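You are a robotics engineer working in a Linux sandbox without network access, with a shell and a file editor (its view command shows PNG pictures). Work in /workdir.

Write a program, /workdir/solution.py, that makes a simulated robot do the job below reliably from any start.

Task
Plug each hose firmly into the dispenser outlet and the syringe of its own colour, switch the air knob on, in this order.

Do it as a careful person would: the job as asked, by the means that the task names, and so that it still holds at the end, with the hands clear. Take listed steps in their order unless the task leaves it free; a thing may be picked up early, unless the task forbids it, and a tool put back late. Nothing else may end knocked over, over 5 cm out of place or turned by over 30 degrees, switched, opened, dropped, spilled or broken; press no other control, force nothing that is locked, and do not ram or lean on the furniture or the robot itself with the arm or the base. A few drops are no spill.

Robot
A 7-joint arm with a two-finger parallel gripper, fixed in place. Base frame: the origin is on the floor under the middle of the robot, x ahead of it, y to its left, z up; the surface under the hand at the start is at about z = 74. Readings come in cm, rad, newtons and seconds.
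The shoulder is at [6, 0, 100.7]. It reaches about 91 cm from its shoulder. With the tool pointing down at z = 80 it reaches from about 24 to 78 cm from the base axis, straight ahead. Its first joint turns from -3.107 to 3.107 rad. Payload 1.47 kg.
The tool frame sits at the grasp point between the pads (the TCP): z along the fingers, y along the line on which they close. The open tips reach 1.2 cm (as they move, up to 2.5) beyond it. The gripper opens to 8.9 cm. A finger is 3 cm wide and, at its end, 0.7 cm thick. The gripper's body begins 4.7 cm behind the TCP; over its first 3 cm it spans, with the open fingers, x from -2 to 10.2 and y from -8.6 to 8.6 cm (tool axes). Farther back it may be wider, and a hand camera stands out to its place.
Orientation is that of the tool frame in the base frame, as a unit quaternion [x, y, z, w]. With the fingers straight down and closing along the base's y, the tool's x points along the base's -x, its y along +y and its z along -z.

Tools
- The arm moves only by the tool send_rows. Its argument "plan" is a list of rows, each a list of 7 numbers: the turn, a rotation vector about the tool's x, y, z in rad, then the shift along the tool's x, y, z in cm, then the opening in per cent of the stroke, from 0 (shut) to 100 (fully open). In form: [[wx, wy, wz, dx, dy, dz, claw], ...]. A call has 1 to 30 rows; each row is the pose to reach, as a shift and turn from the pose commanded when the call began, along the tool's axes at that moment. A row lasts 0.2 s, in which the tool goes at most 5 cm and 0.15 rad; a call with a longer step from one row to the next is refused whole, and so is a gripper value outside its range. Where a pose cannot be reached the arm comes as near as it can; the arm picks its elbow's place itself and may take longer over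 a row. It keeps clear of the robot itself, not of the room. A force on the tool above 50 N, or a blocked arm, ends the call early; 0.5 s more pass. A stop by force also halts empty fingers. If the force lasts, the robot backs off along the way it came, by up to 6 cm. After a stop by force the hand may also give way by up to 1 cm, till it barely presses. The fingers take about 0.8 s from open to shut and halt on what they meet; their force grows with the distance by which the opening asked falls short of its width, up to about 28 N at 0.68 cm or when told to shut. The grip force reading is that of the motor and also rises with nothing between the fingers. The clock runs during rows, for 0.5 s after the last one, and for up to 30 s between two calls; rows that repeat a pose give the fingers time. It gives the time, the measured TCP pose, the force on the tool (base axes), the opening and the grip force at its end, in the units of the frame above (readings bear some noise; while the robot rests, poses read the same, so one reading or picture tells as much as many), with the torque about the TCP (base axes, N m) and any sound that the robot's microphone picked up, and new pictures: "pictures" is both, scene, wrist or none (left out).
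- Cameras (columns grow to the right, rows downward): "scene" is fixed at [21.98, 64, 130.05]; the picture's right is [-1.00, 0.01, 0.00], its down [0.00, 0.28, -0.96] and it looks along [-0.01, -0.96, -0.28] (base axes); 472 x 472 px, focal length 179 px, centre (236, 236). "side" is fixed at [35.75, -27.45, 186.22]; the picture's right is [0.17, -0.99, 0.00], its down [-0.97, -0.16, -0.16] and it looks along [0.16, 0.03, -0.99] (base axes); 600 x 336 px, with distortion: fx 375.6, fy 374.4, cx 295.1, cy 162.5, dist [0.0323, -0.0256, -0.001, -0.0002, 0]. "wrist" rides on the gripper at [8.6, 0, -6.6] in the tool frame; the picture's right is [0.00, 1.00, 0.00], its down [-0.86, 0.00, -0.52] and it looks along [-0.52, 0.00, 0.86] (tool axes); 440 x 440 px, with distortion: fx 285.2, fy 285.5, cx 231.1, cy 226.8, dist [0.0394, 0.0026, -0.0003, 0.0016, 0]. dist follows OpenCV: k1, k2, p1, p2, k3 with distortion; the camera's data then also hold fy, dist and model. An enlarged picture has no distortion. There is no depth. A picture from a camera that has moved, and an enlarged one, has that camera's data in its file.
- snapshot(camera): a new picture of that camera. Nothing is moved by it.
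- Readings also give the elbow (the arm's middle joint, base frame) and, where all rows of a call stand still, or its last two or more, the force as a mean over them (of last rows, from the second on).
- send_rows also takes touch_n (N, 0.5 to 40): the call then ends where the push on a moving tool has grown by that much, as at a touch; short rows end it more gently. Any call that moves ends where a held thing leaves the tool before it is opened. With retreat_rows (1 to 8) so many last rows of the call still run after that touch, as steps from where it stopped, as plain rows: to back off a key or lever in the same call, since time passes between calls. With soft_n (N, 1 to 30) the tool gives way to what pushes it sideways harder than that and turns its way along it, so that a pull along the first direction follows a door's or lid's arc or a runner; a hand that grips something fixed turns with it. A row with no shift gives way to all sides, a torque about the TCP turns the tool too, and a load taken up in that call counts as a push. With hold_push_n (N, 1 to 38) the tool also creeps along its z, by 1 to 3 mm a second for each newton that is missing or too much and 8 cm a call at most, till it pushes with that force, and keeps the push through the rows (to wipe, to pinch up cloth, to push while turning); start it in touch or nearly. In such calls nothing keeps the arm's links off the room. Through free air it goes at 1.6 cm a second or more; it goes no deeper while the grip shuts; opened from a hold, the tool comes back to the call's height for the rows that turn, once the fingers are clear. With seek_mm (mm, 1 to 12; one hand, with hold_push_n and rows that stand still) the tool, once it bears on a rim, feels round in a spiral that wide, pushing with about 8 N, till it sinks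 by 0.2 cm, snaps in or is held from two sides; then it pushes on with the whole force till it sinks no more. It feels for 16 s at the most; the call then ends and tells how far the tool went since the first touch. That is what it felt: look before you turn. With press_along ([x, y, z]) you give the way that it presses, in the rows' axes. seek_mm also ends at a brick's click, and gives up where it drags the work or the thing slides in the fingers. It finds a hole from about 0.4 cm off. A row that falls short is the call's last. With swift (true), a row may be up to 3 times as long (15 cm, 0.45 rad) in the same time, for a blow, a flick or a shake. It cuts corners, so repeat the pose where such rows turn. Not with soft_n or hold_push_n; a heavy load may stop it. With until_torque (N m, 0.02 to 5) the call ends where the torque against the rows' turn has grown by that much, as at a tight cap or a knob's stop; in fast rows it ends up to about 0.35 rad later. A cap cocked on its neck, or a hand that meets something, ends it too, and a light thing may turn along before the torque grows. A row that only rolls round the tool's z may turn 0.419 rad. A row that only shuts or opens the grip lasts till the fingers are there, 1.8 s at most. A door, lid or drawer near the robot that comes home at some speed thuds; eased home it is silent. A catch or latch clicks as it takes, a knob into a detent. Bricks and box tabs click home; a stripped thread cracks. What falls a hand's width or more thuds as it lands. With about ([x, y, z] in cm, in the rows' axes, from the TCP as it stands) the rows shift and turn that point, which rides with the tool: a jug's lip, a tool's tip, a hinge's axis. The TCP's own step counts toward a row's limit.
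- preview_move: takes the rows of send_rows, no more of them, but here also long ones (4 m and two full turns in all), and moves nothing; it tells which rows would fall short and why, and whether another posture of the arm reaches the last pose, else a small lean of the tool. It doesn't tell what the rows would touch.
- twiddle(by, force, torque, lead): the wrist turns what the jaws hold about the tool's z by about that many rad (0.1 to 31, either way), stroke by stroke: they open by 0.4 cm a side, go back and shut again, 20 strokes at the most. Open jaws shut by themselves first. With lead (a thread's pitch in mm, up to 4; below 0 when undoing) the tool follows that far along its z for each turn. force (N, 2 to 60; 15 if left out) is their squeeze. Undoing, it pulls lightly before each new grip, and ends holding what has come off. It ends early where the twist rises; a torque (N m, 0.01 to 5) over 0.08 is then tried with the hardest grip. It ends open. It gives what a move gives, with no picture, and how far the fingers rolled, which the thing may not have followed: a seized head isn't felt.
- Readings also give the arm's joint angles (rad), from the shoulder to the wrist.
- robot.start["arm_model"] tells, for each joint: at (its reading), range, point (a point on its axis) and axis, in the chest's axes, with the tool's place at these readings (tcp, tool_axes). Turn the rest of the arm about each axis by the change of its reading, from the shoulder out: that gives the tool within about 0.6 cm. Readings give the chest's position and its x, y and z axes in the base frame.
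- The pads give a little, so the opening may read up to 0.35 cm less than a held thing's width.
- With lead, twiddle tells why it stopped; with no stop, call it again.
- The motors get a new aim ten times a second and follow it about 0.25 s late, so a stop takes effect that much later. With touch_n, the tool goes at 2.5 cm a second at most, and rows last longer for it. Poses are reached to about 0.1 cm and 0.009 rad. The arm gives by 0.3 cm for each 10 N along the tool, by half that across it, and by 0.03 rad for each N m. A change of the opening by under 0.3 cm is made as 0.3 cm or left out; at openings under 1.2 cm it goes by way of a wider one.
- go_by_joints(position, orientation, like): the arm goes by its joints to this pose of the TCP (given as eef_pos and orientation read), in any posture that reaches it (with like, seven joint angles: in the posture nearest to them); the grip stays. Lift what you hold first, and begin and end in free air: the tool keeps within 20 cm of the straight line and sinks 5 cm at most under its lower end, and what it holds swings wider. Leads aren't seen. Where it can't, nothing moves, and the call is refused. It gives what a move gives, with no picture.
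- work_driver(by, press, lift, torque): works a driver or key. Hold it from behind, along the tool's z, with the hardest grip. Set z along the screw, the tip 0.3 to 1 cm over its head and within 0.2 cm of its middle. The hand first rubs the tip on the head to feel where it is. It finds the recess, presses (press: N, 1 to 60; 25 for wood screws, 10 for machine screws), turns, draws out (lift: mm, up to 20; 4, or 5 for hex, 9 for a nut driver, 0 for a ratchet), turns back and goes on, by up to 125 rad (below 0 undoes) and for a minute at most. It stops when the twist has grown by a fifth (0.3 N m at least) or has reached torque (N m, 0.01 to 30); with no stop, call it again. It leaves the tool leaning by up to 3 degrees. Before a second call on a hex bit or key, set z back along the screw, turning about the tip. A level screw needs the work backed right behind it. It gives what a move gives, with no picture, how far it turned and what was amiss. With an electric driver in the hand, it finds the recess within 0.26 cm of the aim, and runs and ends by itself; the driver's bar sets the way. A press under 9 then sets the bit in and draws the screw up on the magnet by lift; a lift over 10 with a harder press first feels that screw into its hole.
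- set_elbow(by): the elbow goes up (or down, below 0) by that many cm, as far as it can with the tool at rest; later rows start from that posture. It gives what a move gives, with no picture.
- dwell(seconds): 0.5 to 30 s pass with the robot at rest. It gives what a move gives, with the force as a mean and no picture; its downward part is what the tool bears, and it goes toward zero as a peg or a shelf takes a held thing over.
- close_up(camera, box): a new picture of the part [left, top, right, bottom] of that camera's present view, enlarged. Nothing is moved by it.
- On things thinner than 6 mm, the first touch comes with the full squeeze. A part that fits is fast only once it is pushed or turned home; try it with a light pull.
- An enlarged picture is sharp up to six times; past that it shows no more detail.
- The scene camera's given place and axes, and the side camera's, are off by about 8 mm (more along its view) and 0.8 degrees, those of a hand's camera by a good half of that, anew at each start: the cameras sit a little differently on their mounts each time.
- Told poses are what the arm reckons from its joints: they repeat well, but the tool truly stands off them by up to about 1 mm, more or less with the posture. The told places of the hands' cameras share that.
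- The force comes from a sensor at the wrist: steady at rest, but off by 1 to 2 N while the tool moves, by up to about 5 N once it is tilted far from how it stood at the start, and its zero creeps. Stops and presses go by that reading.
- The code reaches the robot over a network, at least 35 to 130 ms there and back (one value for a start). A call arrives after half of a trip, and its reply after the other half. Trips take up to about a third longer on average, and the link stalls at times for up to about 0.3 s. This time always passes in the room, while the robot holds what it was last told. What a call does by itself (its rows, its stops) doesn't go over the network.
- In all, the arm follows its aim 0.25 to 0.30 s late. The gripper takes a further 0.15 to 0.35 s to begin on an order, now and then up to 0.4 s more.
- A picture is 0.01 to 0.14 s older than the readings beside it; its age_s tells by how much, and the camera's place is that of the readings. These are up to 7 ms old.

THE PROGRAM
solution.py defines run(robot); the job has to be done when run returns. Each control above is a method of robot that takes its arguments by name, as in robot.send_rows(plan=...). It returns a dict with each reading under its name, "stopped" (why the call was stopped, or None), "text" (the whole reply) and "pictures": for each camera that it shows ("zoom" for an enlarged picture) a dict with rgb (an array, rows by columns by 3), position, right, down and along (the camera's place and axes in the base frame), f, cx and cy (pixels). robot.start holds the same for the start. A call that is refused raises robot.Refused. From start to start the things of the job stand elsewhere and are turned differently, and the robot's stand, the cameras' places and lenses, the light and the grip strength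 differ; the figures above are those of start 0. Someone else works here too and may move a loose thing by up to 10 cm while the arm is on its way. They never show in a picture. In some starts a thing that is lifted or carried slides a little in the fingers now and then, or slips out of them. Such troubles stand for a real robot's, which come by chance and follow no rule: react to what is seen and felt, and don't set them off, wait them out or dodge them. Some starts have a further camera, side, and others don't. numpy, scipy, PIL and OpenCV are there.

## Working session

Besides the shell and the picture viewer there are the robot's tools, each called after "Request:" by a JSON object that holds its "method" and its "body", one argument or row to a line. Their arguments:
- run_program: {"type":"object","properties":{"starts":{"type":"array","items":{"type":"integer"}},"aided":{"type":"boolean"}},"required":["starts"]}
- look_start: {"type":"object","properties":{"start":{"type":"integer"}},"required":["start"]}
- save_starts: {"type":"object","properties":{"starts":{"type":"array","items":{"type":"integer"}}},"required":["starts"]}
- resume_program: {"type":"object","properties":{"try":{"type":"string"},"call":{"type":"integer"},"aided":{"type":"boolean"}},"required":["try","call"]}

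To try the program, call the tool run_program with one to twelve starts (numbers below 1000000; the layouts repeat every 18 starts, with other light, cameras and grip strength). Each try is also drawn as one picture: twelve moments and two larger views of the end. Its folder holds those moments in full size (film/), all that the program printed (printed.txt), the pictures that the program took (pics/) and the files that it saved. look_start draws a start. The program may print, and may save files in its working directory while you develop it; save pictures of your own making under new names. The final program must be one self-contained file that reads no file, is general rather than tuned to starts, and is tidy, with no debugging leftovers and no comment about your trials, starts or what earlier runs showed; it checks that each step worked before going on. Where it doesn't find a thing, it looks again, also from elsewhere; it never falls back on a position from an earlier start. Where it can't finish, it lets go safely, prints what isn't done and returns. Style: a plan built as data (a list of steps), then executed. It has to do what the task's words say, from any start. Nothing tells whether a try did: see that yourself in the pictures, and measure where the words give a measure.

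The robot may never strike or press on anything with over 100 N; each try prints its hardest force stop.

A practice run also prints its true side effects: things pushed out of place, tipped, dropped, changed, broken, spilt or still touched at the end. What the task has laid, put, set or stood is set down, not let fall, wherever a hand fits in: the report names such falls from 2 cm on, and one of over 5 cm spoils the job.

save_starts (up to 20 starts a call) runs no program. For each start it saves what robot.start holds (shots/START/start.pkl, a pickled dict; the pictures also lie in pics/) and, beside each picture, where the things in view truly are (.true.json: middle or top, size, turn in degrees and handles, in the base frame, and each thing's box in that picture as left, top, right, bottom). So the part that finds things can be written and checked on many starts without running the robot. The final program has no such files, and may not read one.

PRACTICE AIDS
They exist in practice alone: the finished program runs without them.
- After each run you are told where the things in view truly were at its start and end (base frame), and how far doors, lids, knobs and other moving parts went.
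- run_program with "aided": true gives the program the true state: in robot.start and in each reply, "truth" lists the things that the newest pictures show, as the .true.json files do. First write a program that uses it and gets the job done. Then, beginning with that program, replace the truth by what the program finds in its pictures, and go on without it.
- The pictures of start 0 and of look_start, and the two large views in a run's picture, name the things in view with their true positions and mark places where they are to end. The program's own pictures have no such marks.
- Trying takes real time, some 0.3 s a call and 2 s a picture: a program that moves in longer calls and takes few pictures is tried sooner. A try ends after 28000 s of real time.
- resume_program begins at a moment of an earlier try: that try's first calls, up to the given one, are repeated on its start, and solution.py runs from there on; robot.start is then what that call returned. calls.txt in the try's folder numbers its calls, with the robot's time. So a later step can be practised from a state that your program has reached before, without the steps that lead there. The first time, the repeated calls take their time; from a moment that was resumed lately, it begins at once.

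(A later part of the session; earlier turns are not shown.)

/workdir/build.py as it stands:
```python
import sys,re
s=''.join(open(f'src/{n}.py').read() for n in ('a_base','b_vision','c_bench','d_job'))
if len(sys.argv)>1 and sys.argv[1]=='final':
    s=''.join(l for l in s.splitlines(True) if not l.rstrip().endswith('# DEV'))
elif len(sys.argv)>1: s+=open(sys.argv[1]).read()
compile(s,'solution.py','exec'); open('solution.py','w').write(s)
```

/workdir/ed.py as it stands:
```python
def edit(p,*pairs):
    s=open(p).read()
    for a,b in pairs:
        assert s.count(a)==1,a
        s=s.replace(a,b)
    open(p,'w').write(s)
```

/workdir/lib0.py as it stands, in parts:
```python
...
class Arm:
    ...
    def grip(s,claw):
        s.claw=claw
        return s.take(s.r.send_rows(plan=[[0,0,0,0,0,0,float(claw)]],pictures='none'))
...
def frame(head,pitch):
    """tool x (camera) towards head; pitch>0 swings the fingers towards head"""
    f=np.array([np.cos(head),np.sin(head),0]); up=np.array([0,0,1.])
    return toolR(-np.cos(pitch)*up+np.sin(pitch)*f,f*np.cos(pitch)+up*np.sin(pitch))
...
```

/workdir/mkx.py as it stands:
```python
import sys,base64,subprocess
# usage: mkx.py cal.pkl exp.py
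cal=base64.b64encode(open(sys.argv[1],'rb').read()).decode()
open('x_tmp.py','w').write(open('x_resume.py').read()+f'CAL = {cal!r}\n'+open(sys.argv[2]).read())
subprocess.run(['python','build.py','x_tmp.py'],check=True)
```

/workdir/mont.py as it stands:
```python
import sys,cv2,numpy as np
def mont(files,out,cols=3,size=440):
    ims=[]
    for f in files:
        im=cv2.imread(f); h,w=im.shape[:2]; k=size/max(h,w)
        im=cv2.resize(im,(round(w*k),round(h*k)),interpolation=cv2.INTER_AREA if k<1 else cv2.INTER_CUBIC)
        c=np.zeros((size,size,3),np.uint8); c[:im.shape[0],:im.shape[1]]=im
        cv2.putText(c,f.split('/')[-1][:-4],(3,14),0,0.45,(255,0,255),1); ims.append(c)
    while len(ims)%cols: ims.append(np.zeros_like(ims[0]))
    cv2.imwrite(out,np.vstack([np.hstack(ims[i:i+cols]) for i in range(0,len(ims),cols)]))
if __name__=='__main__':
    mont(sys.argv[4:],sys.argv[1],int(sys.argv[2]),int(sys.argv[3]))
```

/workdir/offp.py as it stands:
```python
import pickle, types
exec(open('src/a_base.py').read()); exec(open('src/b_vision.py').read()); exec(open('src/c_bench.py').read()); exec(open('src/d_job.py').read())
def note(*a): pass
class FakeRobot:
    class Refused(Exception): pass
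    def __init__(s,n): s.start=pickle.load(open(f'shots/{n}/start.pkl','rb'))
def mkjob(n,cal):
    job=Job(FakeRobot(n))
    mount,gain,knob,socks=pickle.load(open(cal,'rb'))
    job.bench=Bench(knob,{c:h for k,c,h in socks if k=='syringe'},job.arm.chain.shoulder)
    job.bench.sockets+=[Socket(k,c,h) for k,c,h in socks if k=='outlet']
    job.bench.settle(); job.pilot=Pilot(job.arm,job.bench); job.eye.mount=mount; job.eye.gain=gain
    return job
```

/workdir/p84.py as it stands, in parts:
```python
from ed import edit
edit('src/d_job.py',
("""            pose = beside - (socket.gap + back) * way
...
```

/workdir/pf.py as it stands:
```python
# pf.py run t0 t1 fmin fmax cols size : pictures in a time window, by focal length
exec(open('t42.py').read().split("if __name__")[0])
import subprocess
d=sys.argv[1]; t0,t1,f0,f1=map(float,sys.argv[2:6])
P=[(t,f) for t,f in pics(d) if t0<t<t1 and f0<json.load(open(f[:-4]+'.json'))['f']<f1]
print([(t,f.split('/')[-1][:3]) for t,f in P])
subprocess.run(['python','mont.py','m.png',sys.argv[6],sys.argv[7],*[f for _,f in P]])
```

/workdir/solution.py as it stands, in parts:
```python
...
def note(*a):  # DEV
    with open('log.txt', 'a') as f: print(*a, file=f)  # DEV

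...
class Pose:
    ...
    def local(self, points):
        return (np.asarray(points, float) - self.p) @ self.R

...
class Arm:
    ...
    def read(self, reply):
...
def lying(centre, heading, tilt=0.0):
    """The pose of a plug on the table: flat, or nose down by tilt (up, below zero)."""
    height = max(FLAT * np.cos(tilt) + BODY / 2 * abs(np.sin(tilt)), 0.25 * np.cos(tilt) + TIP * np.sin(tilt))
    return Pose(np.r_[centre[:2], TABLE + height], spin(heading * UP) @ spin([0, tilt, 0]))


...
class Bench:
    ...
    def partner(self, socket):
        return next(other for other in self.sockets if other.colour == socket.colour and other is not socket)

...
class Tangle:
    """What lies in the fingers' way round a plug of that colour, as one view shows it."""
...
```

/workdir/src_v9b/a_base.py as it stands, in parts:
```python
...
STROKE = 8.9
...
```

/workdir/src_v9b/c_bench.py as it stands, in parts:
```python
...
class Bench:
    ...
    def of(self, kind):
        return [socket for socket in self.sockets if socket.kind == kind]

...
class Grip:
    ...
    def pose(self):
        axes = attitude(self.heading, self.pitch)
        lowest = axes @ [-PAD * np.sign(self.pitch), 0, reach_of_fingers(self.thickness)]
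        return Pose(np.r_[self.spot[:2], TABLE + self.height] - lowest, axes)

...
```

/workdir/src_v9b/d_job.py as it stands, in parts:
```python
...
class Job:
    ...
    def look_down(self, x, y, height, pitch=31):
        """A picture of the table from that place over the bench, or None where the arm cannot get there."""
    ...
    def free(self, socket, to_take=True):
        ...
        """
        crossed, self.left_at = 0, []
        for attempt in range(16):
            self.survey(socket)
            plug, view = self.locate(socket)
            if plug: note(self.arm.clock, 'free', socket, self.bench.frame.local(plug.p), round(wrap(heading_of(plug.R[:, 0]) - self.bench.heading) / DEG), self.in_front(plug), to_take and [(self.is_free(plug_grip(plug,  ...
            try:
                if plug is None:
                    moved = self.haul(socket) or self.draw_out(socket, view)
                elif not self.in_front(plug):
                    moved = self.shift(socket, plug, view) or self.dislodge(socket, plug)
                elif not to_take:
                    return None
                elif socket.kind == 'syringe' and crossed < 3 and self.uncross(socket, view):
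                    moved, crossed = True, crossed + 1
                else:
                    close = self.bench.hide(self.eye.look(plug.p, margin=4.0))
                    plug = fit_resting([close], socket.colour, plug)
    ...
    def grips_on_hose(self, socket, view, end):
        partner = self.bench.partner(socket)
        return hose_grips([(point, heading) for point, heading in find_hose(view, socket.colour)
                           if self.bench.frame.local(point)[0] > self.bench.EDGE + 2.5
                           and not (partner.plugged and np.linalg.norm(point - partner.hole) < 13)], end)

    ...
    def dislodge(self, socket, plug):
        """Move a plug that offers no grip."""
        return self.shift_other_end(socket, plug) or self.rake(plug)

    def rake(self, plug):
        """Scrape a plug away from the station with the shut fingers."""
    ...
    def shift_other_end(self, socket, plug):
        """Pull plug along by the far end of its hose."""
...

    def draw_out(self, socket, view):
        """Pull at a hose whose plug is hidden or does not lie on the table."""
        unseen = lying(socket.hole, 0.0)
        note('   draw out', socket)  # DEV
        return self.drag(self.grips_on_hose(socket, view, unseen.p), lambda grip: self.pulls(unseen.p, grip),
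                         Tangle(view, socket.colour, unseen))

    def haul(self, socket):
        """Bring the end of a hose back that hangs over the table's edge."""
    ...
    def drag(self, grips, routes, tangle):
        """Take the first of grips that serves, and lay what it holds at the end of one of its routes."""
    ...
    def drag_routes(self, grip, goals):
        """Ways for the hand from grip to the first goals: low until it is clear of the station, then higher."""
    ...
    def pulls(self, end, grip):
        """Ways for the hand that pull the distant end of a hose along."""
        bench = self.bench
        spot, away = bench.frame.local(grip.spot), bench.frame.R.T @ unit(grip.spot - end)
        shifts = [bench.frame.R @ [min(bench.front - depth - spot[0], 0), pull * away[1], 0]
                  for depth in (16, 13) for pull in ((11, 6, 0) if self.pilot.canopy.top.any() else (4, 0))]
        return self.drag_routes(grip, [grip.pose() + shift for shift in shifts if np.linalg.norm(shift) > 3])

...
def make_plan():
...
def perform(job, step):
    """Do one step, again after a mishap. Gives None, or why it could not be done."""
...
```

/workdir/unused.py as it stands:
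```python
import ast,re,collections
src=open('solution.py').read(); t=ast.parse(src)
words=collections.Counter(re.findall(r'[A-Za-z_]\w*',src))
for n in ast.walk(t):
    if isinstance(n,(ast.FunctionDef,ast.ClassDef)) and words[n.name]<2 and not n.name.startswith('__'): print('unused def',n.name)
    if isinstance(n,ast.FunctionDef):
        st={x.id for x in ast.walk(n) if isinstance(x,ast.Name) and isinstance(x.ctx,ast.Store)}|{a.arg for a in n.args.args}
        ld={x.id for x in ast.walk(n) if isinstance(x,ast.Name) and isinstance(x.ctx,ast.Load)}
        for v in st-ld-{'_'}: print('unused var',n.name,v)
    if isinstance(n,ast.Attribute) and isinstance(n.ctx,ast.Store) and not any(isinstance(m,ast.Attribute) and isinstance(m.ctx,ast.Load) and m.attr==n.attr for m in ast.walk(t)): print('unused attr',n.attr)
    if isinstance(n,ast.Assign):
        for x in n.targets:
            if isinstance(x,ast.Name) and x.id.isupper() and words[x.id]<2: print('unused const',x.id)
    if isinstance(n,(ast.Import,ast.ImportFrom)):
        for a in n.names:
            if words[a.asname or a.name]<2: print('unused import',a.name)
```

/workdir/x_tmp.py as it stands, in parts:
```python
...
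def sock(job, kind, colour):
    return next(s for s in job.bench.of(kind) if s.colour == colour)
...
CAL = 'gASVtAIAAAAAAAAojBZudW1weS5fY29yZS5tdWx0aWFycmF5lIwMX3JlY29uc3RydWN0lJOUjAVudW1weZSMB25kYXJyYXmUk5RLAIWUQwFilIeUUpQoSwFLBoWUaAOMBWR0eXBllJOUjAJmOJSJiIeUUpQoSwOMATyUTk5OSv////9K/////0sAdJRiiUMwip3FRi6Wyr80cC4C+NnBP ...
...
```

```bash
cd /workdir && python - <<'E'
from ed import edit
edit('src/d_job.py',
("""self.haul(socket) or self.draw_out(socket, view)
""","""self.haul(socket) or self.draw_out(socket, lying(socket.hole, 0.0), view)
"""),
("""        return self.shift_other_end(socket, plug) or self.rake(plug)
""","""        return self.shift_other_end(socket, plug) or self.rake(plug) or self.pull_through(socket, plug)
"""),
("""    def draw_out(self, socket, view):
        \"\"\"Pull at a hose whose plug is hidden or does not lie on the table.\"\"\"
        unseen = lying(socket.hole, 0.0)
        note('   draw out', socket)  # DEV
        return self.drag(self.grips_on_hose(socket, view, unseen.p), lambda grip: self.pulls(unseen.p, grip),
                         Tangle(view, socket.colour, unseen))
""","""    def pull_through(self, socket, plug):
        \"\"\"Look for a free stretch of the hose farther from plug, and pull there.\"\"\"
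        middle = self.bench.frame.local([plug.p, self.bench.partner(socket).hole])[:, 1].mean()
        views = filter(None, (self.look_down(-15, middle + side, 42) for side in (0, 10)))
        return any(self.draw_out(socket, plug, view) for view in views)

    def draw_out(self, socket, plug, view):
        \"\"\"Pull at the hose in view, away from where its plug is or may be hidden.\"\"\"
        note('   draw out', socket)  # DEV
        return self.drag(self.grips_on_hose(socket, view, plug.p), lambda grip: self.pulls(plug.p, grip),
                         Tangle(view, socket.colour, plug))
"""))
E
python build.py && python -c "import ast;ast.parse(open('solution.py').read())" && cat x_resume.py
```

```text
def mkjob(robot, cal):
    if 'wrist' not in (robot.start.get('pictures') or {}):
        r = robot.snapshot(camera='wrist'); robot.start.update({k: v for k, v in r.items() if k != 'text'})
    job = Job(robot)
    mount, gain, knob, socks = pickle.loads(__import__('base64').b64decode(cal))
    job.bench = Bench(knob, {c: h for k, c, h in socks if k == 'syringe'}, job.arm.chain.shoulder)
    job.bench.sockets += [Socket(k, c, h) for k, c, h in socks if k == 'outlet']
    job.bench.settle(); job.pilot = Pilot(job.arm, job.bench); job.eye.mount = mount; job.eye.gain = gain
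    return job
def sock(job, kind, colour):
    return next(s for s in job.bench.of(kind) if s.colour == colour)
def truth(job, colour):
    out = []
    for t in job.eye.truth or []:
        if t['name'].startswith(colour + ' hose plug'): out.append((job.bench.frame.local(t['centre']), t.get('yaw'), t.get('size')))
    return out
```

Request:
{"method": "run_program", "body": {
  "starts": [146]
}}

```text
start 146: the program ran to its end; ended at 700 s after 406 calls; force stops 0; side effects: none; picture: runs/060_start146/film.png
truly, at the start (base frame, cm): yellow hose middle [36.8, 18.2, 74.3]; yellow hose plug middle [18.4, 33.9, 74.7], turned 50.0 degrees; yellow hose plug middle [55.2, 2.5, 74.7], turned -130.0 degrees; green hose middle [50.4, 21.4, 74.4]; green hose plug middle [37.7, 41.8, 74.7], turned 31.0 degrees; green hose plug middle [63.4, 1.1, 74.7], turned -151.0 degrees; red hose middle [39.7, 26.6, 74.4]; red hose plug middle [20.2, 39.4, 74.7], turned 56.0 degrees; red hose plug middle [59.5, 14.4, 74.7], turned -117.0 degrees; air knob middle [46.5, 44.9, 84.2], turned to 0.0 degrees (shut 0.0, open 90.0)
truly, at the end (base frame, cm): yellow hose middle [52.4, 24.9, 83.9]; yellow hose plug middle [44.0, 39.0, 78.5], turned -44.0 degrees; yellow hose plug middle [67.1, 17.7, 89.7], turned 86.0 degrees; green hose middle [48.7, 25.3, 81.4]; green hose plug middle [48.1, 34.9, 78.5], turned -44.0 degrees; green hose plug middle [58.0, 26.9, 89.7], turned 85.0 degrees; red hose middle [48.8, 29.9, 84.1]; red hose plug middle [39.9, 43.1, 78.5], turned 136.0 degrees; red hose plug middle [62.6, 22.3, 89.7], turned -57.0 degrees; air knob middle [46.5, 44.9, 84.2], turned to 90.0 degrees (shut 0.0, open 90.0)
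truly, parts that move: air knob turns from 0 (shut) to 90 (open) degrees: 0 at the start, 0 to 90 on the way, 90 at the end
```

```bash
cd /workdir && grep -E "free|crossings|shift|MISHAP|FAILED" runs/060_start146/log.txt | cut -c1-170; cat > e1.py <<'E'
def run(robot):
    job = mkjob(robot, CAL); b = job.bench; arm = job.arm; arm.opening = 100 * job.RELEASE / STROKE
    for s in b.of('outlet') + [sock(job, 'syringe', 'green')]: s.state = 'home'; s.snapped = True
    for step in make_plan()[9:]:
        print(step.aim, perform(job, step), arm.clock)
E
python mkx.py runs/060_start146/cal.pkl e1.py; python -c "
exec(open('offp.py').read())
print([ (i,s.aim) for i,s in enumerate(make_plan())])"
```

```text
80.3 free green syringe [-19.11 -43.02  74.82] -106 True False
80.3 free red syringe [-12.42 -30.82  74.74] -72 True False
80.3 free yellow syringe [-23.88 -36.2   74.73] -86 True False
83.5 free green outlet [-8.44  4.04 74.8 ] 76 True [(True, False)]
   shift [-11.16  -7.61  74.23] -121 0 0.45 0.1 [-9.53 -3.89  0.  ] 7
118.5 free green outlet [-15.02  -0.61  74.79] 54 True [(True, True)]
175.6 free yellow outlet [-27.63  12.22  74.73] 95 True [(False, True)]
   shift [-26.2    0.56  74.22] -105 12 0.45 0.1 [-0.   -3.97  0.  ] 7
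207.4 free yellow outlet [-27.55   8.28  74.74] 93 True [(False, True)]
   shift [-27.49   7.58  74.75] 95 0 1.732 0.51 [5.3 1.5 0. ] 7
238.4 free yellow outlet [-22.08   9.7   74.75] 81 True [(True, True)]
294.5 free red outlet [-25.48  14.53  74.76] 89 True [(True, True)]
354.7 free green syringe [-19.13 -43.17  74.81] -108 True [(True, True), (True, True), (True, True)]
   crossings red green [-15.04 -32.45  74.75] [-16.18 -32.01  74.45] [2.4] []
   shift [-15.04 -32.45  74.75] -70 12 1.732 0.1 [-10.32   0.54   0.  ] 7
390.4 free green syringe [-18.88 -43.56  74.82] -81 True [(True, True), (True, True), (True, False)]
463.2 free red syringe [-23.28 -34.52  74.77] -109 True [(True, True), (True, True), (True, True)]
   crossings yellow red [-23.93 -38.89  74.74] [-24.03 -36.01  74.45] [] []
   crossings yellow red [-23.93 -38.89  74.74] [-20.86 -16.7   74.45] [] []
   crossings yellow red [-23.93 -38.89  74.74] [-20.06 -12.77  74.45] [] []
   crossings yellow red [-23.93 -38.89  74.74] [-17.34  -4.64  74.45] [36.18] []
   shift [-23.93 -38.89  74.74] -80 40 1.732 0.1 [-2.76  2.04  0.  ] 7
507.1 free red syringe [-23.29 -34.5   74.74] -108 True [(True, True), (True, True), (True, True)]
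580.9 free yellow syringe [-26.63 -36.79  74.72] -80 True [(True, True), (True, True), (True, True)]
[(0, 'find the dispenser and the syringes'), (1, 'measure the holes and the knob'), (2, 'bring out the plug for the first syringe'), (3, 'bring out the plug for the second syringe'), (4, 'bring out the plug for the third syringe'), (5, 'plug the first outlet'), (6, 'plug the second outlet'), (7, 'plug the third outlet'), (8, 'plug the first syringe'), (9, 'plug the second syringe'), (10, 'plug the third syringe'), (11, 'check all plugs'), (12, 'switch the air on'), (13, 'take the hand clear')]
```

Request:
{"method": "resume_program", "body": {
  "try": "059_start146",
  "call": 257
}}

```text
start 146: the program ran to its end; ended at 1947 s after 767 calls; force stops 0; side effects: none; picture: runs/061_start146/film.png
truly, at the start (base frame, cm): yellow hose middle [36.8, 18.2, 74.3]; yellow hose plug middle [18.4, 33.9, 74.7], turned 50.0 degrees; yellow hose plug middle [55.2, 2.5, 74.7], turned -130.0 degrees; green hose middle [50.4, 21.4, 74.4]; green hose plug middle [37.7, 41.8, 74.7], turned 31.0 degrees; green hose plug middle [63.4, 1.1, 74.7], turned -151.0 degrees; red hose middle [39.7, 26.6, 74.4]; red hose plug middle [20.2, 39.4, 74.7], turned 56.0 degrees; red hose plug middle [59.5, 14.4, 74.7], turned -117.0 degrees; air knob middle [46.5, 44.9, 84.2], turned to 0.0 degrees (shut 0.0, open 90.0)
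truly, at the end (base frame, cm): yellow hose middle [52.4, 25.1, 83.9]; yellow hose plug middle [44.0, 39.0, 78.5], turned -44.0 degrees; yellow hose plug middle [67.1, 17.7, 89.7], turned 86.0 degrees; green hose middle [48.9, 26.2, 81.1]; green hose plug middle [48.1, 34.9, 78.5], turned -43.0 degrees; green hose plug middle [58.0, 26.9, 89.7], turned 87.0 degrees; red hose middle [37.7, 29.1, 76.5]; red hose plug middle [39.8, 43.1, 78.5], turned 137.0 degrees; red hose plug middle [52.7, 29.0, 75.2], turned -24.0 degrees; air knob middle [46.5, 44.9, 84.2], turned to 0.0 degrees (shut 0.0, open 90.0)
truly, parts that move: air knob turns from 0 (shut) to 90 (open) degrees: 0 at the start, 0 to 0 on the way, 0 at the end
plug the second syringe the red plug could not be laid free 1189.9
plug the third syringe None 1267.2
check all plugs the red plug could not be laid free 1939.2
switch the air on the air stays off, for no plug is home in the red syringe 1940.8
take the hand clear None 1946.6
```

```bash
cd /workdir && python build.py final && md5sum solution.py && grep -E "free|crossings|shift|MISHAP|FAILED|mishap|draw out|width|down" runs/061_start146/log.txt | cut -c1-150 | head -90
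```

```text
44874b11d509314ac2d8e90337499d6c  solution.py
467.9 free red syringe [ -8.74 -26.85  74.75] -82 True [(True, False), (True, False), (True, False)]
   shift [-20.81 -11.75  74.23] -105 0 0.45 0.1 [0.   8.58 0.  ] 7
   down [0.03 0.03 0.07] [-0.3  0.4  0. ]
   width 0.27
522.4 free red syringe [ -8.81 -22.83  74.76] -72 True [(True, False), (True, False), (True, False)]
   shift [-21.05  -6.58  74.23] -107 12 0.45 0.1 [0.   8.81 0.  ] 7
   down [ 0.04 -0.01  0.05] [-0.7  0.5  0.5]
   width 0.27
576.0 free red syringe [ -9.23 -17.95  74.75] -35 True [(True, False), (True, False), (True, False)]
   draw out red syringe
   shift [-22.67  -8.09  74.23] -90 12 0.45 0.1 [0.   6.65 0.  ] 7
   down [-0.02  0.09  0.06] [-0.6  0.1 -0.2]
   width 0.32
630.9 free red syringe [ -7.62 -16.82  74.74] -11 False [(True, False), (True, False), (True, False)]
   draw out red syringe
   shift [-22.28 -11.09  74.22] 105 0 0.45 0.1 [0. 4. 0.] 7
   down [0.08 0.03 0.29] [-1.   0.2  1.6]
   width 0.32
677.6 free red syringe [ -7.64 -16.72  74.75] -15 False [(True, False), (True, False), (False, False)]
   draw out red syringe
   shift [-22.81  -7.97  74.23] 94 0 0.45 0.1 [0.   5.49 0.  ] 7
   down [0.01 0.11 0.04] [-0.6  0.3  0. ]
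   width 0.35
724.5 free red syringe [ -7.68 -16.47  74.75] -15 False [(True, False), (True, False), (False, False)]
   draw out red syringe
   shift [-23.01  -6.96  74.23] -91 0 0.45 0.1 [-0.   5.8  0. ] 7
   down [-0.01 -0.07  0.06] [-0.4  0.3  0.6]
   width 0.35
768.3 free red syringe [ -7.69 -16.45  74.75] -20 False [(True, False), (True, False), (True, False)]
   draw out red syringe
   shift [-23.21  -7.24  74.23] 95 0 0.45 0.1 [-0.    5.61  0.  ] 7
   down [-0.06  0.01  0.04] [-0.6  0.4  0.8]
   width 0.35
815.7 free red syringe [ -7.7  -16.68  74.75] -18 False [(True, False), (True, False), (True, False)]
   draw out red syringe
   shift [-22.52  -9.93  74.22] 112 0 0.45 0.1 [-0.    4.56  0.  ] 7
   down [-0.03  0.07  0.06] [-0.5  0.5  0.7]
   width 0.32
862.6 free red syringe [ -7.63 -16.17  74.74] -11 False [(False, False), (False, False), (False, False)]
   draw out red syringe
   shift [-22.68  -9.49  74.23] 104 -15 0.45 0.1 [-0.    4.46  0.  ] 7
   down [ 0.06 -0.01  0.05] [-1.2 -0.2  0.7]
   width 0.32
908.2 free red syringe [ -7.64 -15.9   74.73] -7 False [(False, False), (False, False), (False, False)]
   draw out red syringe
   shift [-22.82  -9.59  74.23] 104 0 0.45 0.1 [0.   4.23 0.  ] 7
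   down [0.03 0.07 0.05] [-0.6  0.4  0. ]
   width 0.35
954.5 free red syringe [ -7.61 -15.82  74.73] -6 False [(False, False), (False, False), (False, False)]
   draw out red syringe
   shift [-22.77  -9.54  74.23] -76 0 0.45 0.1 [0.   4.21 0.  ] 7
   down [0.06 0.04 0.06] [-0.7  0.   0.6]
   width 0.32
996.8 free red syringe [ -6.8  -15.53  74.74] -7 False [(False, False), (False, False), (False, False)]
   shift [-23.11  -7.67  74.23] -87 0 0.45 0.1 [0.   4.77 0.  ] 7
   down [-0.02  0.07  0.04] [-0.9  0.1  0.7]
   width 0.35
1037.7 free red syringe [ -6.78 -15.46  74.74] -8 False [(False, False), (False, False), (False, False)]
   shift [-22.6   -9.85  74.23] -69 0 0.45 0.1 [-0.    3.67  0.  ] 7
   down [0.   0.02 0.04] [-0.4  0.5  0.1]
   width 0.35
1080.8 free red syringe [ -6.85 -15.62  74.74] 9 False [(False, False), (False, False), (False, False)]
   shift [-18.45   4.72  74.23] 47 0 0.45 0.1 [-2.24  9.55  0.  ] 7
   down [0.09 0.14 0.32] [-0.1  0.4  1.4]
   width 0.0
   mishap Mishap('the fingers did not get a clean hold')
1118.1 free red syringe [ -6.87 -15.65  74.74] 9 False [(False, False), (False, False), (False, False)]
   shift [-18.16   4.48  74.23] 55 0 0.45 0.1 [-2.54  9.59  0.  ] 7
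   down [-0.01 -0.03  0.06] [0.  0.6 0.5]
   width 0.27
1159.1 free red syringe [ -6.73 -15.56  74.74] -4 False [(False, False), (False, False), (False, False)]
   draw out red syringe
   shift [-20.67  -4.98  74.22] -111 0 0.45 0.1 [-0.02  6.65  0.  ] 7
   down [-0.02 -0.02  0.03] [-0.3 -0.2  0.4]
   width 0.32
1188.2 FAILED plug the second syringe the red plug could not be laid free
1207.2 free yellow syringe [-26.5  -21.44  74.73] -66 True [(True, True), (True, True), (True, True)]
   crossings red yellow [ -7.72 -16.41  74.75] [ -7.98 -16.62  74.45] [] []
   crossings red yellow [ -7.72 -16.41  74.75] [-14.6  -15.97  74.45] [] []
   crossings red yellow [ -7.72 -16.41  74.75] [-18.42 -14.73  74.45] [] []
   crossings red yellow [ -7.72 -16.41  74.75] [-20.83 -11.52  74.45] [] []
   crossings red yellow [ -7.72 -16.41  74.75] [-17.95   0.94  74.45] [] [21.46]
   down [ 0.03 -0.03  0.08] [-0.5 -0.4  0.1]
   width 1.67
1323.0 free red syringe [ -7.7  -16.33  74.74] -10 False [(False, False), (False, False), (False, False)]
   draw out red syringe
   shift [-20.51  -4.4   74.22] -111 0 0.45 0.1 [-0.18  7.49  0.  ] 7
   down [-0.    0.03  0.05] [-0.4  0.   0.7]
   width 0.32
1367.8 free red syringe [ -7.72 -16.33  74.74] -9 False [(False, False), (False, False), (False, False)]
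```

```bash
cd /workdir && python pf.py runs/061_start146 440 1200 200 400 6 300 | cut -c1-1500
```

```text
[(457.3, '302'), (461.2, '305'), (464.1, '307'), (468.1, '310'), (511.7, '326'), (515.5, '329'), (518.4, '331'), (522.5, '334'), (565.0, '350'), (569.1, '353'), (572.0, '355'), (576.1, '358'), (590.1, '361'), (619.8, '376'), (623.7, '378'), (626.9, '380'), (631.0, '383'), (634.3, '386'), (666.7, '400'), (670.8, '403'), (673.8, '405'), (677.7, '408'), (681.0, '410'), (713.8, '425'), (717.7, '427'), (720.7, '429'), (724.6, '432'), (728.0, '434'), (757.6, '449'), (761.6, '451'), (764.5, '453'), (768.4, '456'), (772.0, '458'), (804.7, '473'), (808.7, '475'), (811.7, '477'), (815.8, '480'), (818.9, '482'), (852.0, '497'), (855.9, '499'), (858.9, '501'), (862.7, '504'), (865.8, '506'), (897.6, '521'), (901.7, '523'), (904.6, '525'), (908.4, '528'), (911.3, '530'), (943.8, '545'), (947.7, '547'), (950.6, '549'), (954.6, '552'), (957.4, '554'), (986.1, '569'), (990.0, '571'), (993.0, '573'), (996.9, '576'), (1027.0, '590'), (1030.9, '593'), (1033.9, '595'), (1037.9, '598'), (1067.9, '612'), (1071.8, '614'), (1074.8, '616'), (1079.2, '619'), (1080.9, '621'), (1105.2, '634'), (1109.1, '636'), (1112.2, '638'), (1116.5, '641'), (1118.2, '643'), (1148.4, '658'), (1152.3, '660'), (1155.3, '662'), (1159.2, '665'), (1162.1, '667'), (1194.1, '682'), (1198.0, '684')]
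```

```bash
cd /workdir && P=runs/061_start146/pics; python mont.py m.png 4 440 $P/310_zoom.png $P/334_zoom.png $P/358_zoom.png $P/361_zoom.png $P/383_zoom.png $P/386_zoom.png $P/410_zoom.png $P/434_zoom.png $P/400_zoom.png $P/403_zoom.png $P/405_zoom.png $P/667_zoom.png
```

```text
(no output)
```

View /workdir/m.png

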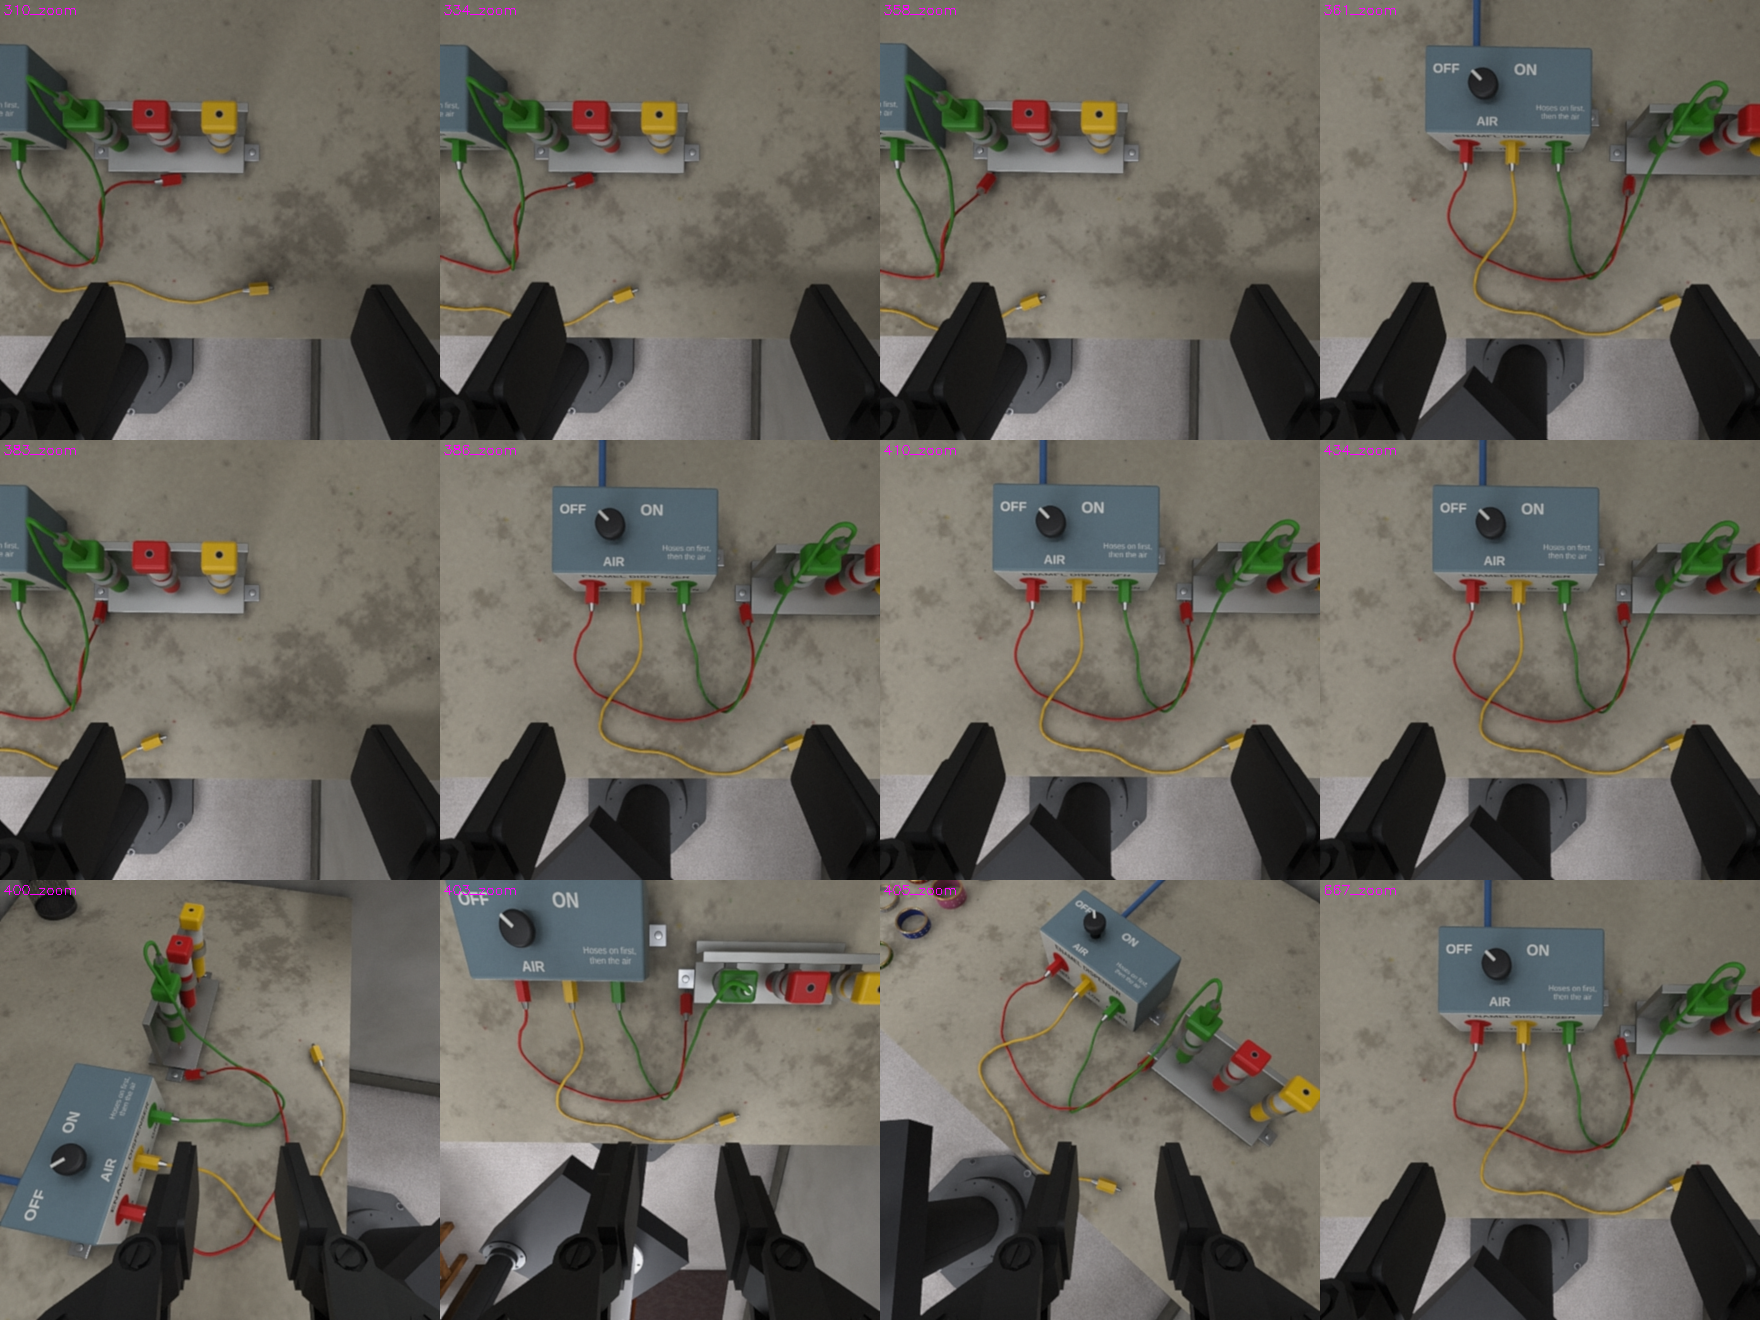

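```bash
cd /workdir && python - <<'E'
from ed import edit
edit('src/d_job.py',
("""self.haul(socket) or self.draw_out(socket, lying(socket.hole, 0.0), view)
""","""self.haul(socket) or self.draw_out(socket, view)
"""),
("""        \"\"\"Look for a free stretch of the hose farther from plug, and pull there.\"\"\"
        middle = self.bench.frame.local([plug.p, self.bench.partner(socket).hole])[:, 1].mean()
        views = filter(None, (self.look_down(-15, middle + side, 42) for side in (0, 10)))
        return any(self.draw_out(socket, plug, view) for view in views)

    def draw_out(self, socket, plug, view):
        \"\"\"Pull at the hose in view, away from where its plug is or may be hidden.\"\"\"
        note('   draw out', socket)  # DEV
        return self.drag(self.grips_on_hose(socket, view, plug.p), lambda grip: self.pulls(plug.p, grip),
                         Tangle(view, socket.colour, plug))
""","""        \"\"\"Find a free stretch of the hose farther off, and pull plug through the hoses that hold it back.\"\"\"
        bench = self.bench
        here, there = bench.frame.local([plug.p, bench.partner(socket).hole])[:, 1]
        shifts = [pull * np.sign(there - here) * bench.frame.R[:, 1] for pull in (22, 16, 10)]
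        view = self.look_down(-15, (here + there) / 2, 42)
        note('   draw out through', socket)  # DEV
        return view is not None and self.drag(
            self.grips_on_hose(socket, view, plug.p),
            lambda grip: self.drag_routes(grip, [grip.pose() + shift for shift in shifts]),
            Tangle(view, socket.colour, plug))

    def draw_out(self, socket, view):
        \"\"\"Pull at a hose whose plug is hidden or does not lie on the table.\"\"\"
        unseen = lying(socket.hole, 0.0)
        note('   draw out', socket)  # DEV
        return self.drag(self.grips_on_hose(socket, view, unseen.p), lambda grip: self.pulls(unseen.p, grip),
                         Tangle(view, socket.colour, unseen))
"""))
E
diff -r src src_v9b; python mkx.py runs/060_start146/cal.pkl e1.py
```

```text
diff -r src/b_vision.py src_v9b/b_vision.py
345,349c345,346
<     """Points on the table where the hose of one colour is cut in two by the other hose or its plug."""
<     masks = {colour: view.mask(colour) for colour in COLOURS if colour != under}
<     for plug, part in itertools.product(find_plugs(view, over), (PLUG_PIN, PLUG_FERRULE)):
<         masks[over] |= view.outline(plug(part)) & ~view.mask(under)
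<     beside = ndimage.binary_dilation(masks[over], disc(0.3 * view.table_scale))
---
>     """Points on the table where the hose of one colour is cut in two by the other."""
>     beside = ndimage.binary_dilation(view.mask(over), disc(0.3 * view.table_scale))
356c353
<         cover = {colour: view.sample(mask, span).mean() for colour, mask in masks.items()}
---
>         cover = {colour: view.sample(view.mask(colour), span).mean() for colour in COLOURS if colour != under}
diff -r src/d_job.py src_v9b/d_job.py
350c350
<         return self.shift_other_end(socket, plug) or self.rake(plug) or self.pull_through(socket, plug)
---
>         return self.shift_other_end(socket, plug) or self.rake(plug)
379,390d378
< 
<     def pull_through(self, socket, plug):
<         """Find a free stretch of the hose farther off, and pull plug through the hoses that hold it back."""
<         bench = self.bench
<         here, there = bench.frame.local([plug.p, bench.partner(socket).hole])[:, 1]
<         shifts = [pull * np.sign(there - here) * bench.frame.R[:, 1] for pull in (22, 16, 10)]
<         view = self.look_down(-15, (here + there) / 2, 42)
<         note('   draw out through', socket)  # DEV
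<         return view is not None and self.drag(
<             self.grips_on_hose(socket, view, plug.p),
<             lambda grip: self.drag_routes(grip, [grip.pose() + shift for shift in shifts]),
<             Tangle(view, socket.colour, plug))
```

Request:
{"method": "resume_program", "body": {
  "try": "059_start146",
  "call": 257
}}

```text
start 146: the program ran to its end; ended at 3399 s after 1452 calls; force stops 0; side effects: none; picture: runs/062_start146/film.png
truly, at the start (base frame, cm): yellow hose middle [36.8, 18.2, 74.3]; yellow hose plug middle [18.4, 33.9, 74.7], turned 50.0 degrees; yellow hose plug middle [55.2, 2.5, 74.7], turned -130.0 degrees; green hose middle [50.4, 21.4, 74.4]; green hose plug middle [37.7, 41.8, 74.7], turned 31.0 degrees; green hose plug middle [63.4, 1.1, 74.7], turned -151.0 degrees; red hose middle [39.7, 26.6, 74.4]; red hose plug middle [20.2, 39.4, 74.7], turned 56.0 degrees; red hose plug middle [59.5, 14.4, 74.7], turned -117.0 degrees; air knob middle [46.5, 44.9, 84.2], turned to 0.0 degrees (shut 0.0, open 90.0)
truly, at the end (base frame, cm): yellow hose middle [29.6, 26.1, 72.3]; yellow hose plug middle [43.9, 38.9, 78.6], turned -47.0 degrees; yellow hose plug middle [23.7, 22.3, 53.2], turned -42.0 degrees; green hose middle [46.6, 26.6, 81.0]; green hose plug middle [48.1, 34.9, 78.5], turned -45.0 degrees; green hose plug middle [57.9, 26.9, 89.7], turned 87.0 degrees; red hose middle [48.6, 30.1, 82.5]; red hose plug middle [39.9, 43.1, 78.5], turned 138.0 degrees; red hose plug middle [62.6, 22.3, 89.7], turned -154.0 degrees; air knob middle [46.5, 44.9, 84.2], turned to 0.0 degrees (shut 0.0, open 90.0)
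truly, parts that move: air knob turns from 0 (shut) to 90 (open) degrees: 0 at the start, 0 to 0 on the way, 0 at the end
plug the second syringe None 1378.5
plug the third syringe the yellow plug could not be laid free 2386.6
check all plugs the yellow plug could not be laid free 3393.3
switch the air on the air stays off, for no plug is home in the yellow syringe 3394.9
take the hand clear None 3398.5
```

```bash
cd /workdir && grep -E "free|crossings|shift|MISHAP|FAILED|mishap|draw out|insert|behind" runs/062_start146/log.txt | cut -c1-150 | head -60; python build.py final && python unused.py; awk 'length>120' solution.py; grep -n "DEV\|note(\|pickle" solution.py; cp solution.py final_b.py; cp -r src src_v10; md5sum solution.py
```

```text
468.1 free red syringe [ -8.71 -26.86  74.75] -82 True [(True, False), (True, False), (True, False)]
   shift [-20.76 -11.74  74.23] -104 0 0.45 0.1 [-0.    8.59  0.  ] 7
524.9 free red syringe [ -8.81 -23.2   74.75] -74 True [(True, False), (True, False), (True, False)]
   shift [-20.99  -6.51  74.23] -107 12 0.45 0.1 [0.  8.9 0. ] 7
583.0 free red syringe [ -9.17 -18.06  74.75] -35 True [(True, False), (True, False), (True, False)]
   draw out through red syringe
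   shift [-22.51  -9.86  74.22] 96 12 0.45 0.1 [ 0. 22.  0.] 7
654.7 free red syringe [-13.79 -12.89  74.74] -20 True [(False, False), (False, False), (False, False)]
   shift [-19.07   8.68  74.22] 25 0 0.45 0.1 [-1.62 10.68  0.  ] 7
   mishap Mishap('the hand came down on something')
700.3 free red syringe [-13.81 -12.85  74.74] -19 True [(False, False), (False, False), (False, False)]
   shift [-19.91   8.01  74.23] -149 0 0.45 0.1 [-0.    5.76  0.  ] 7
   mishap Mishap('the hand came down on something')
746.0 free red syringe [-13.73 -12.83  74.75] -19 True [(False, False), (False, False), (False, False)]
   shift [-17.43   8.94  74.23] 14 0 0.45 0.1 [-3.26 10.84  0.  ] 7
   mishap Mishap('the hand came down on something')
793.0 free red syringe [-13.78 -12.85  74.74] -19 True [(False, False), (False, False), (False, False)]
   shift [-15.96   9.21  74.23] 13 0 0.45 0.1 [-4.73 10.94  0.  ] 7
   mishap Mishap('the hand came down on something')
839.1 free red syringe [-13.76 -12.85  74.74] -19 True [(False, False), (False, False), (False, False)]
   shift [-19.92   7.51  74.22] 30 12 0.45 0.1 [-0.77 10.53  0.  ] 7
   mishap Mishap('the hand came down on something')
884.9 free red syringe [-13.71 -12.81  74.74] -18 True [(False, False), (False, False), (False, False)]
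   shift [-18.34   8.16  74.23] 22 12 0.45 0.1 [-2.36 10.74  0.  ] 7
   mishap Mishap('the hand came down on something')
930.5 free red syringe [-13.75 -12.85  74.74] -19 True [(False, False), (False, False), (False, False)]
   shift [-17.04   8.58  74.22] 18 12 0.45 0.1 [-3.66 10.87  0.  ] 7
   mishap Mishap('the hand came down on something')
974.4 free red syringe [-13.73 -12.93  74.74] -17 True [(False, False), (False, False), (False, False)]
   shift [-17.5    8.37  74.22] 19 -15 0.45 0.1 [-3.19 10.83  0.  ] 7
   mishap Mishap('the fingers did not get a clean hold')
1025.8 free red syringe [-13.75 -12.94  74.74] -17 True [(False, False), (False, False), (False, False)]
   shift [-17.13   8.62  74.23] 17 -15 0.45 0.1 [-3.56 10.86  0.  ] 7
1079.3 free red syringe [-13.75 -13.02  74.75] -16 True [(False, False), (False, False), (False, False)]
   shift [-19.04   8.62  74.22] -147 0 0.45 0.1 [-1.66  5.83  0.  ] 7
1133.1 free red syringe [-13.99 -12.31  74.76] -27 True [(True, False), (True, False), (True, False)]
   draw out through red syringe
   shift [-23.6   -7.14  74.23] 113 0 0.45 0.1 [ 0. 22.  0.] 7
1199.2 free red syringe [-19.42   2.82  74.75] -48 True [(False, True), (False, True), (False, True)]
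   shift [-19.35   2.8   74.75] -47 0 1.732 0.51 [ -4.34 -36.16   0.  ] 8
1247.4 free red syringe [-25.15  -9.11  74.77] -57 True [(True, True), (True, True), (True, True)]
1255.0 MISHAP the plug does not lie free
1273.7 free red syringe [-25.11  -9.1   74.77] -56 True [(False, True), (False, True), (False, True)]
   shift [-25.41  -8.59  74.75] -55 0 1.732 0.1 [  3.22 -24.78   0.  ] 8
1323.6 free red syringe [-20.91 -32.27  74.76] -98 True [(True, True), (True, True), (True, True)]
1374.6 insert red syringe (0, 0) home
   draw out haul [-30.24  -8.72  74.23]
   shift [-26.88  -7.68  74.22] -2 25 0.45 0.1 [10.19 22.    0.  ] 5
   draw out haul [-30.02  -7.48  74.23]
   draw out haul [-30.29  -7.2   74.23]
   shift [-26.74  -5.69  74.22] 7 25 0.45 0.1 [10.04 22.    0.  ] 5
   draw out haul [-30.33  -5.96  74.23]
   shift [-27.03  -5.2   74.23] -171 12 0.45 0.1 [10.33 22.    0.  ] 5
   draw out haul [-30.26  -5.38  74.23]
   shift [-27.17  -4.57  74.23] -2 0 0.45 0.1 [10.48 22.    0.  ] 5
   draw out haul [-30.06  -2.47  74.23]
   shift [-25.91  -3.13  74.22] 159 0 0.45 0.1 [ 9.22 22.    0.  ] 5
   draw out haul [-30.65  -1.85  74.23]
   shift [-27.59  -1.54  74.22] 174 0 0.45 0.1 [10.9 22.   0. ] 5
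   draw out haul [-30.14  -0.62  74.23]
54b63951fe55f940b45bbad179441c69  solution.py
```

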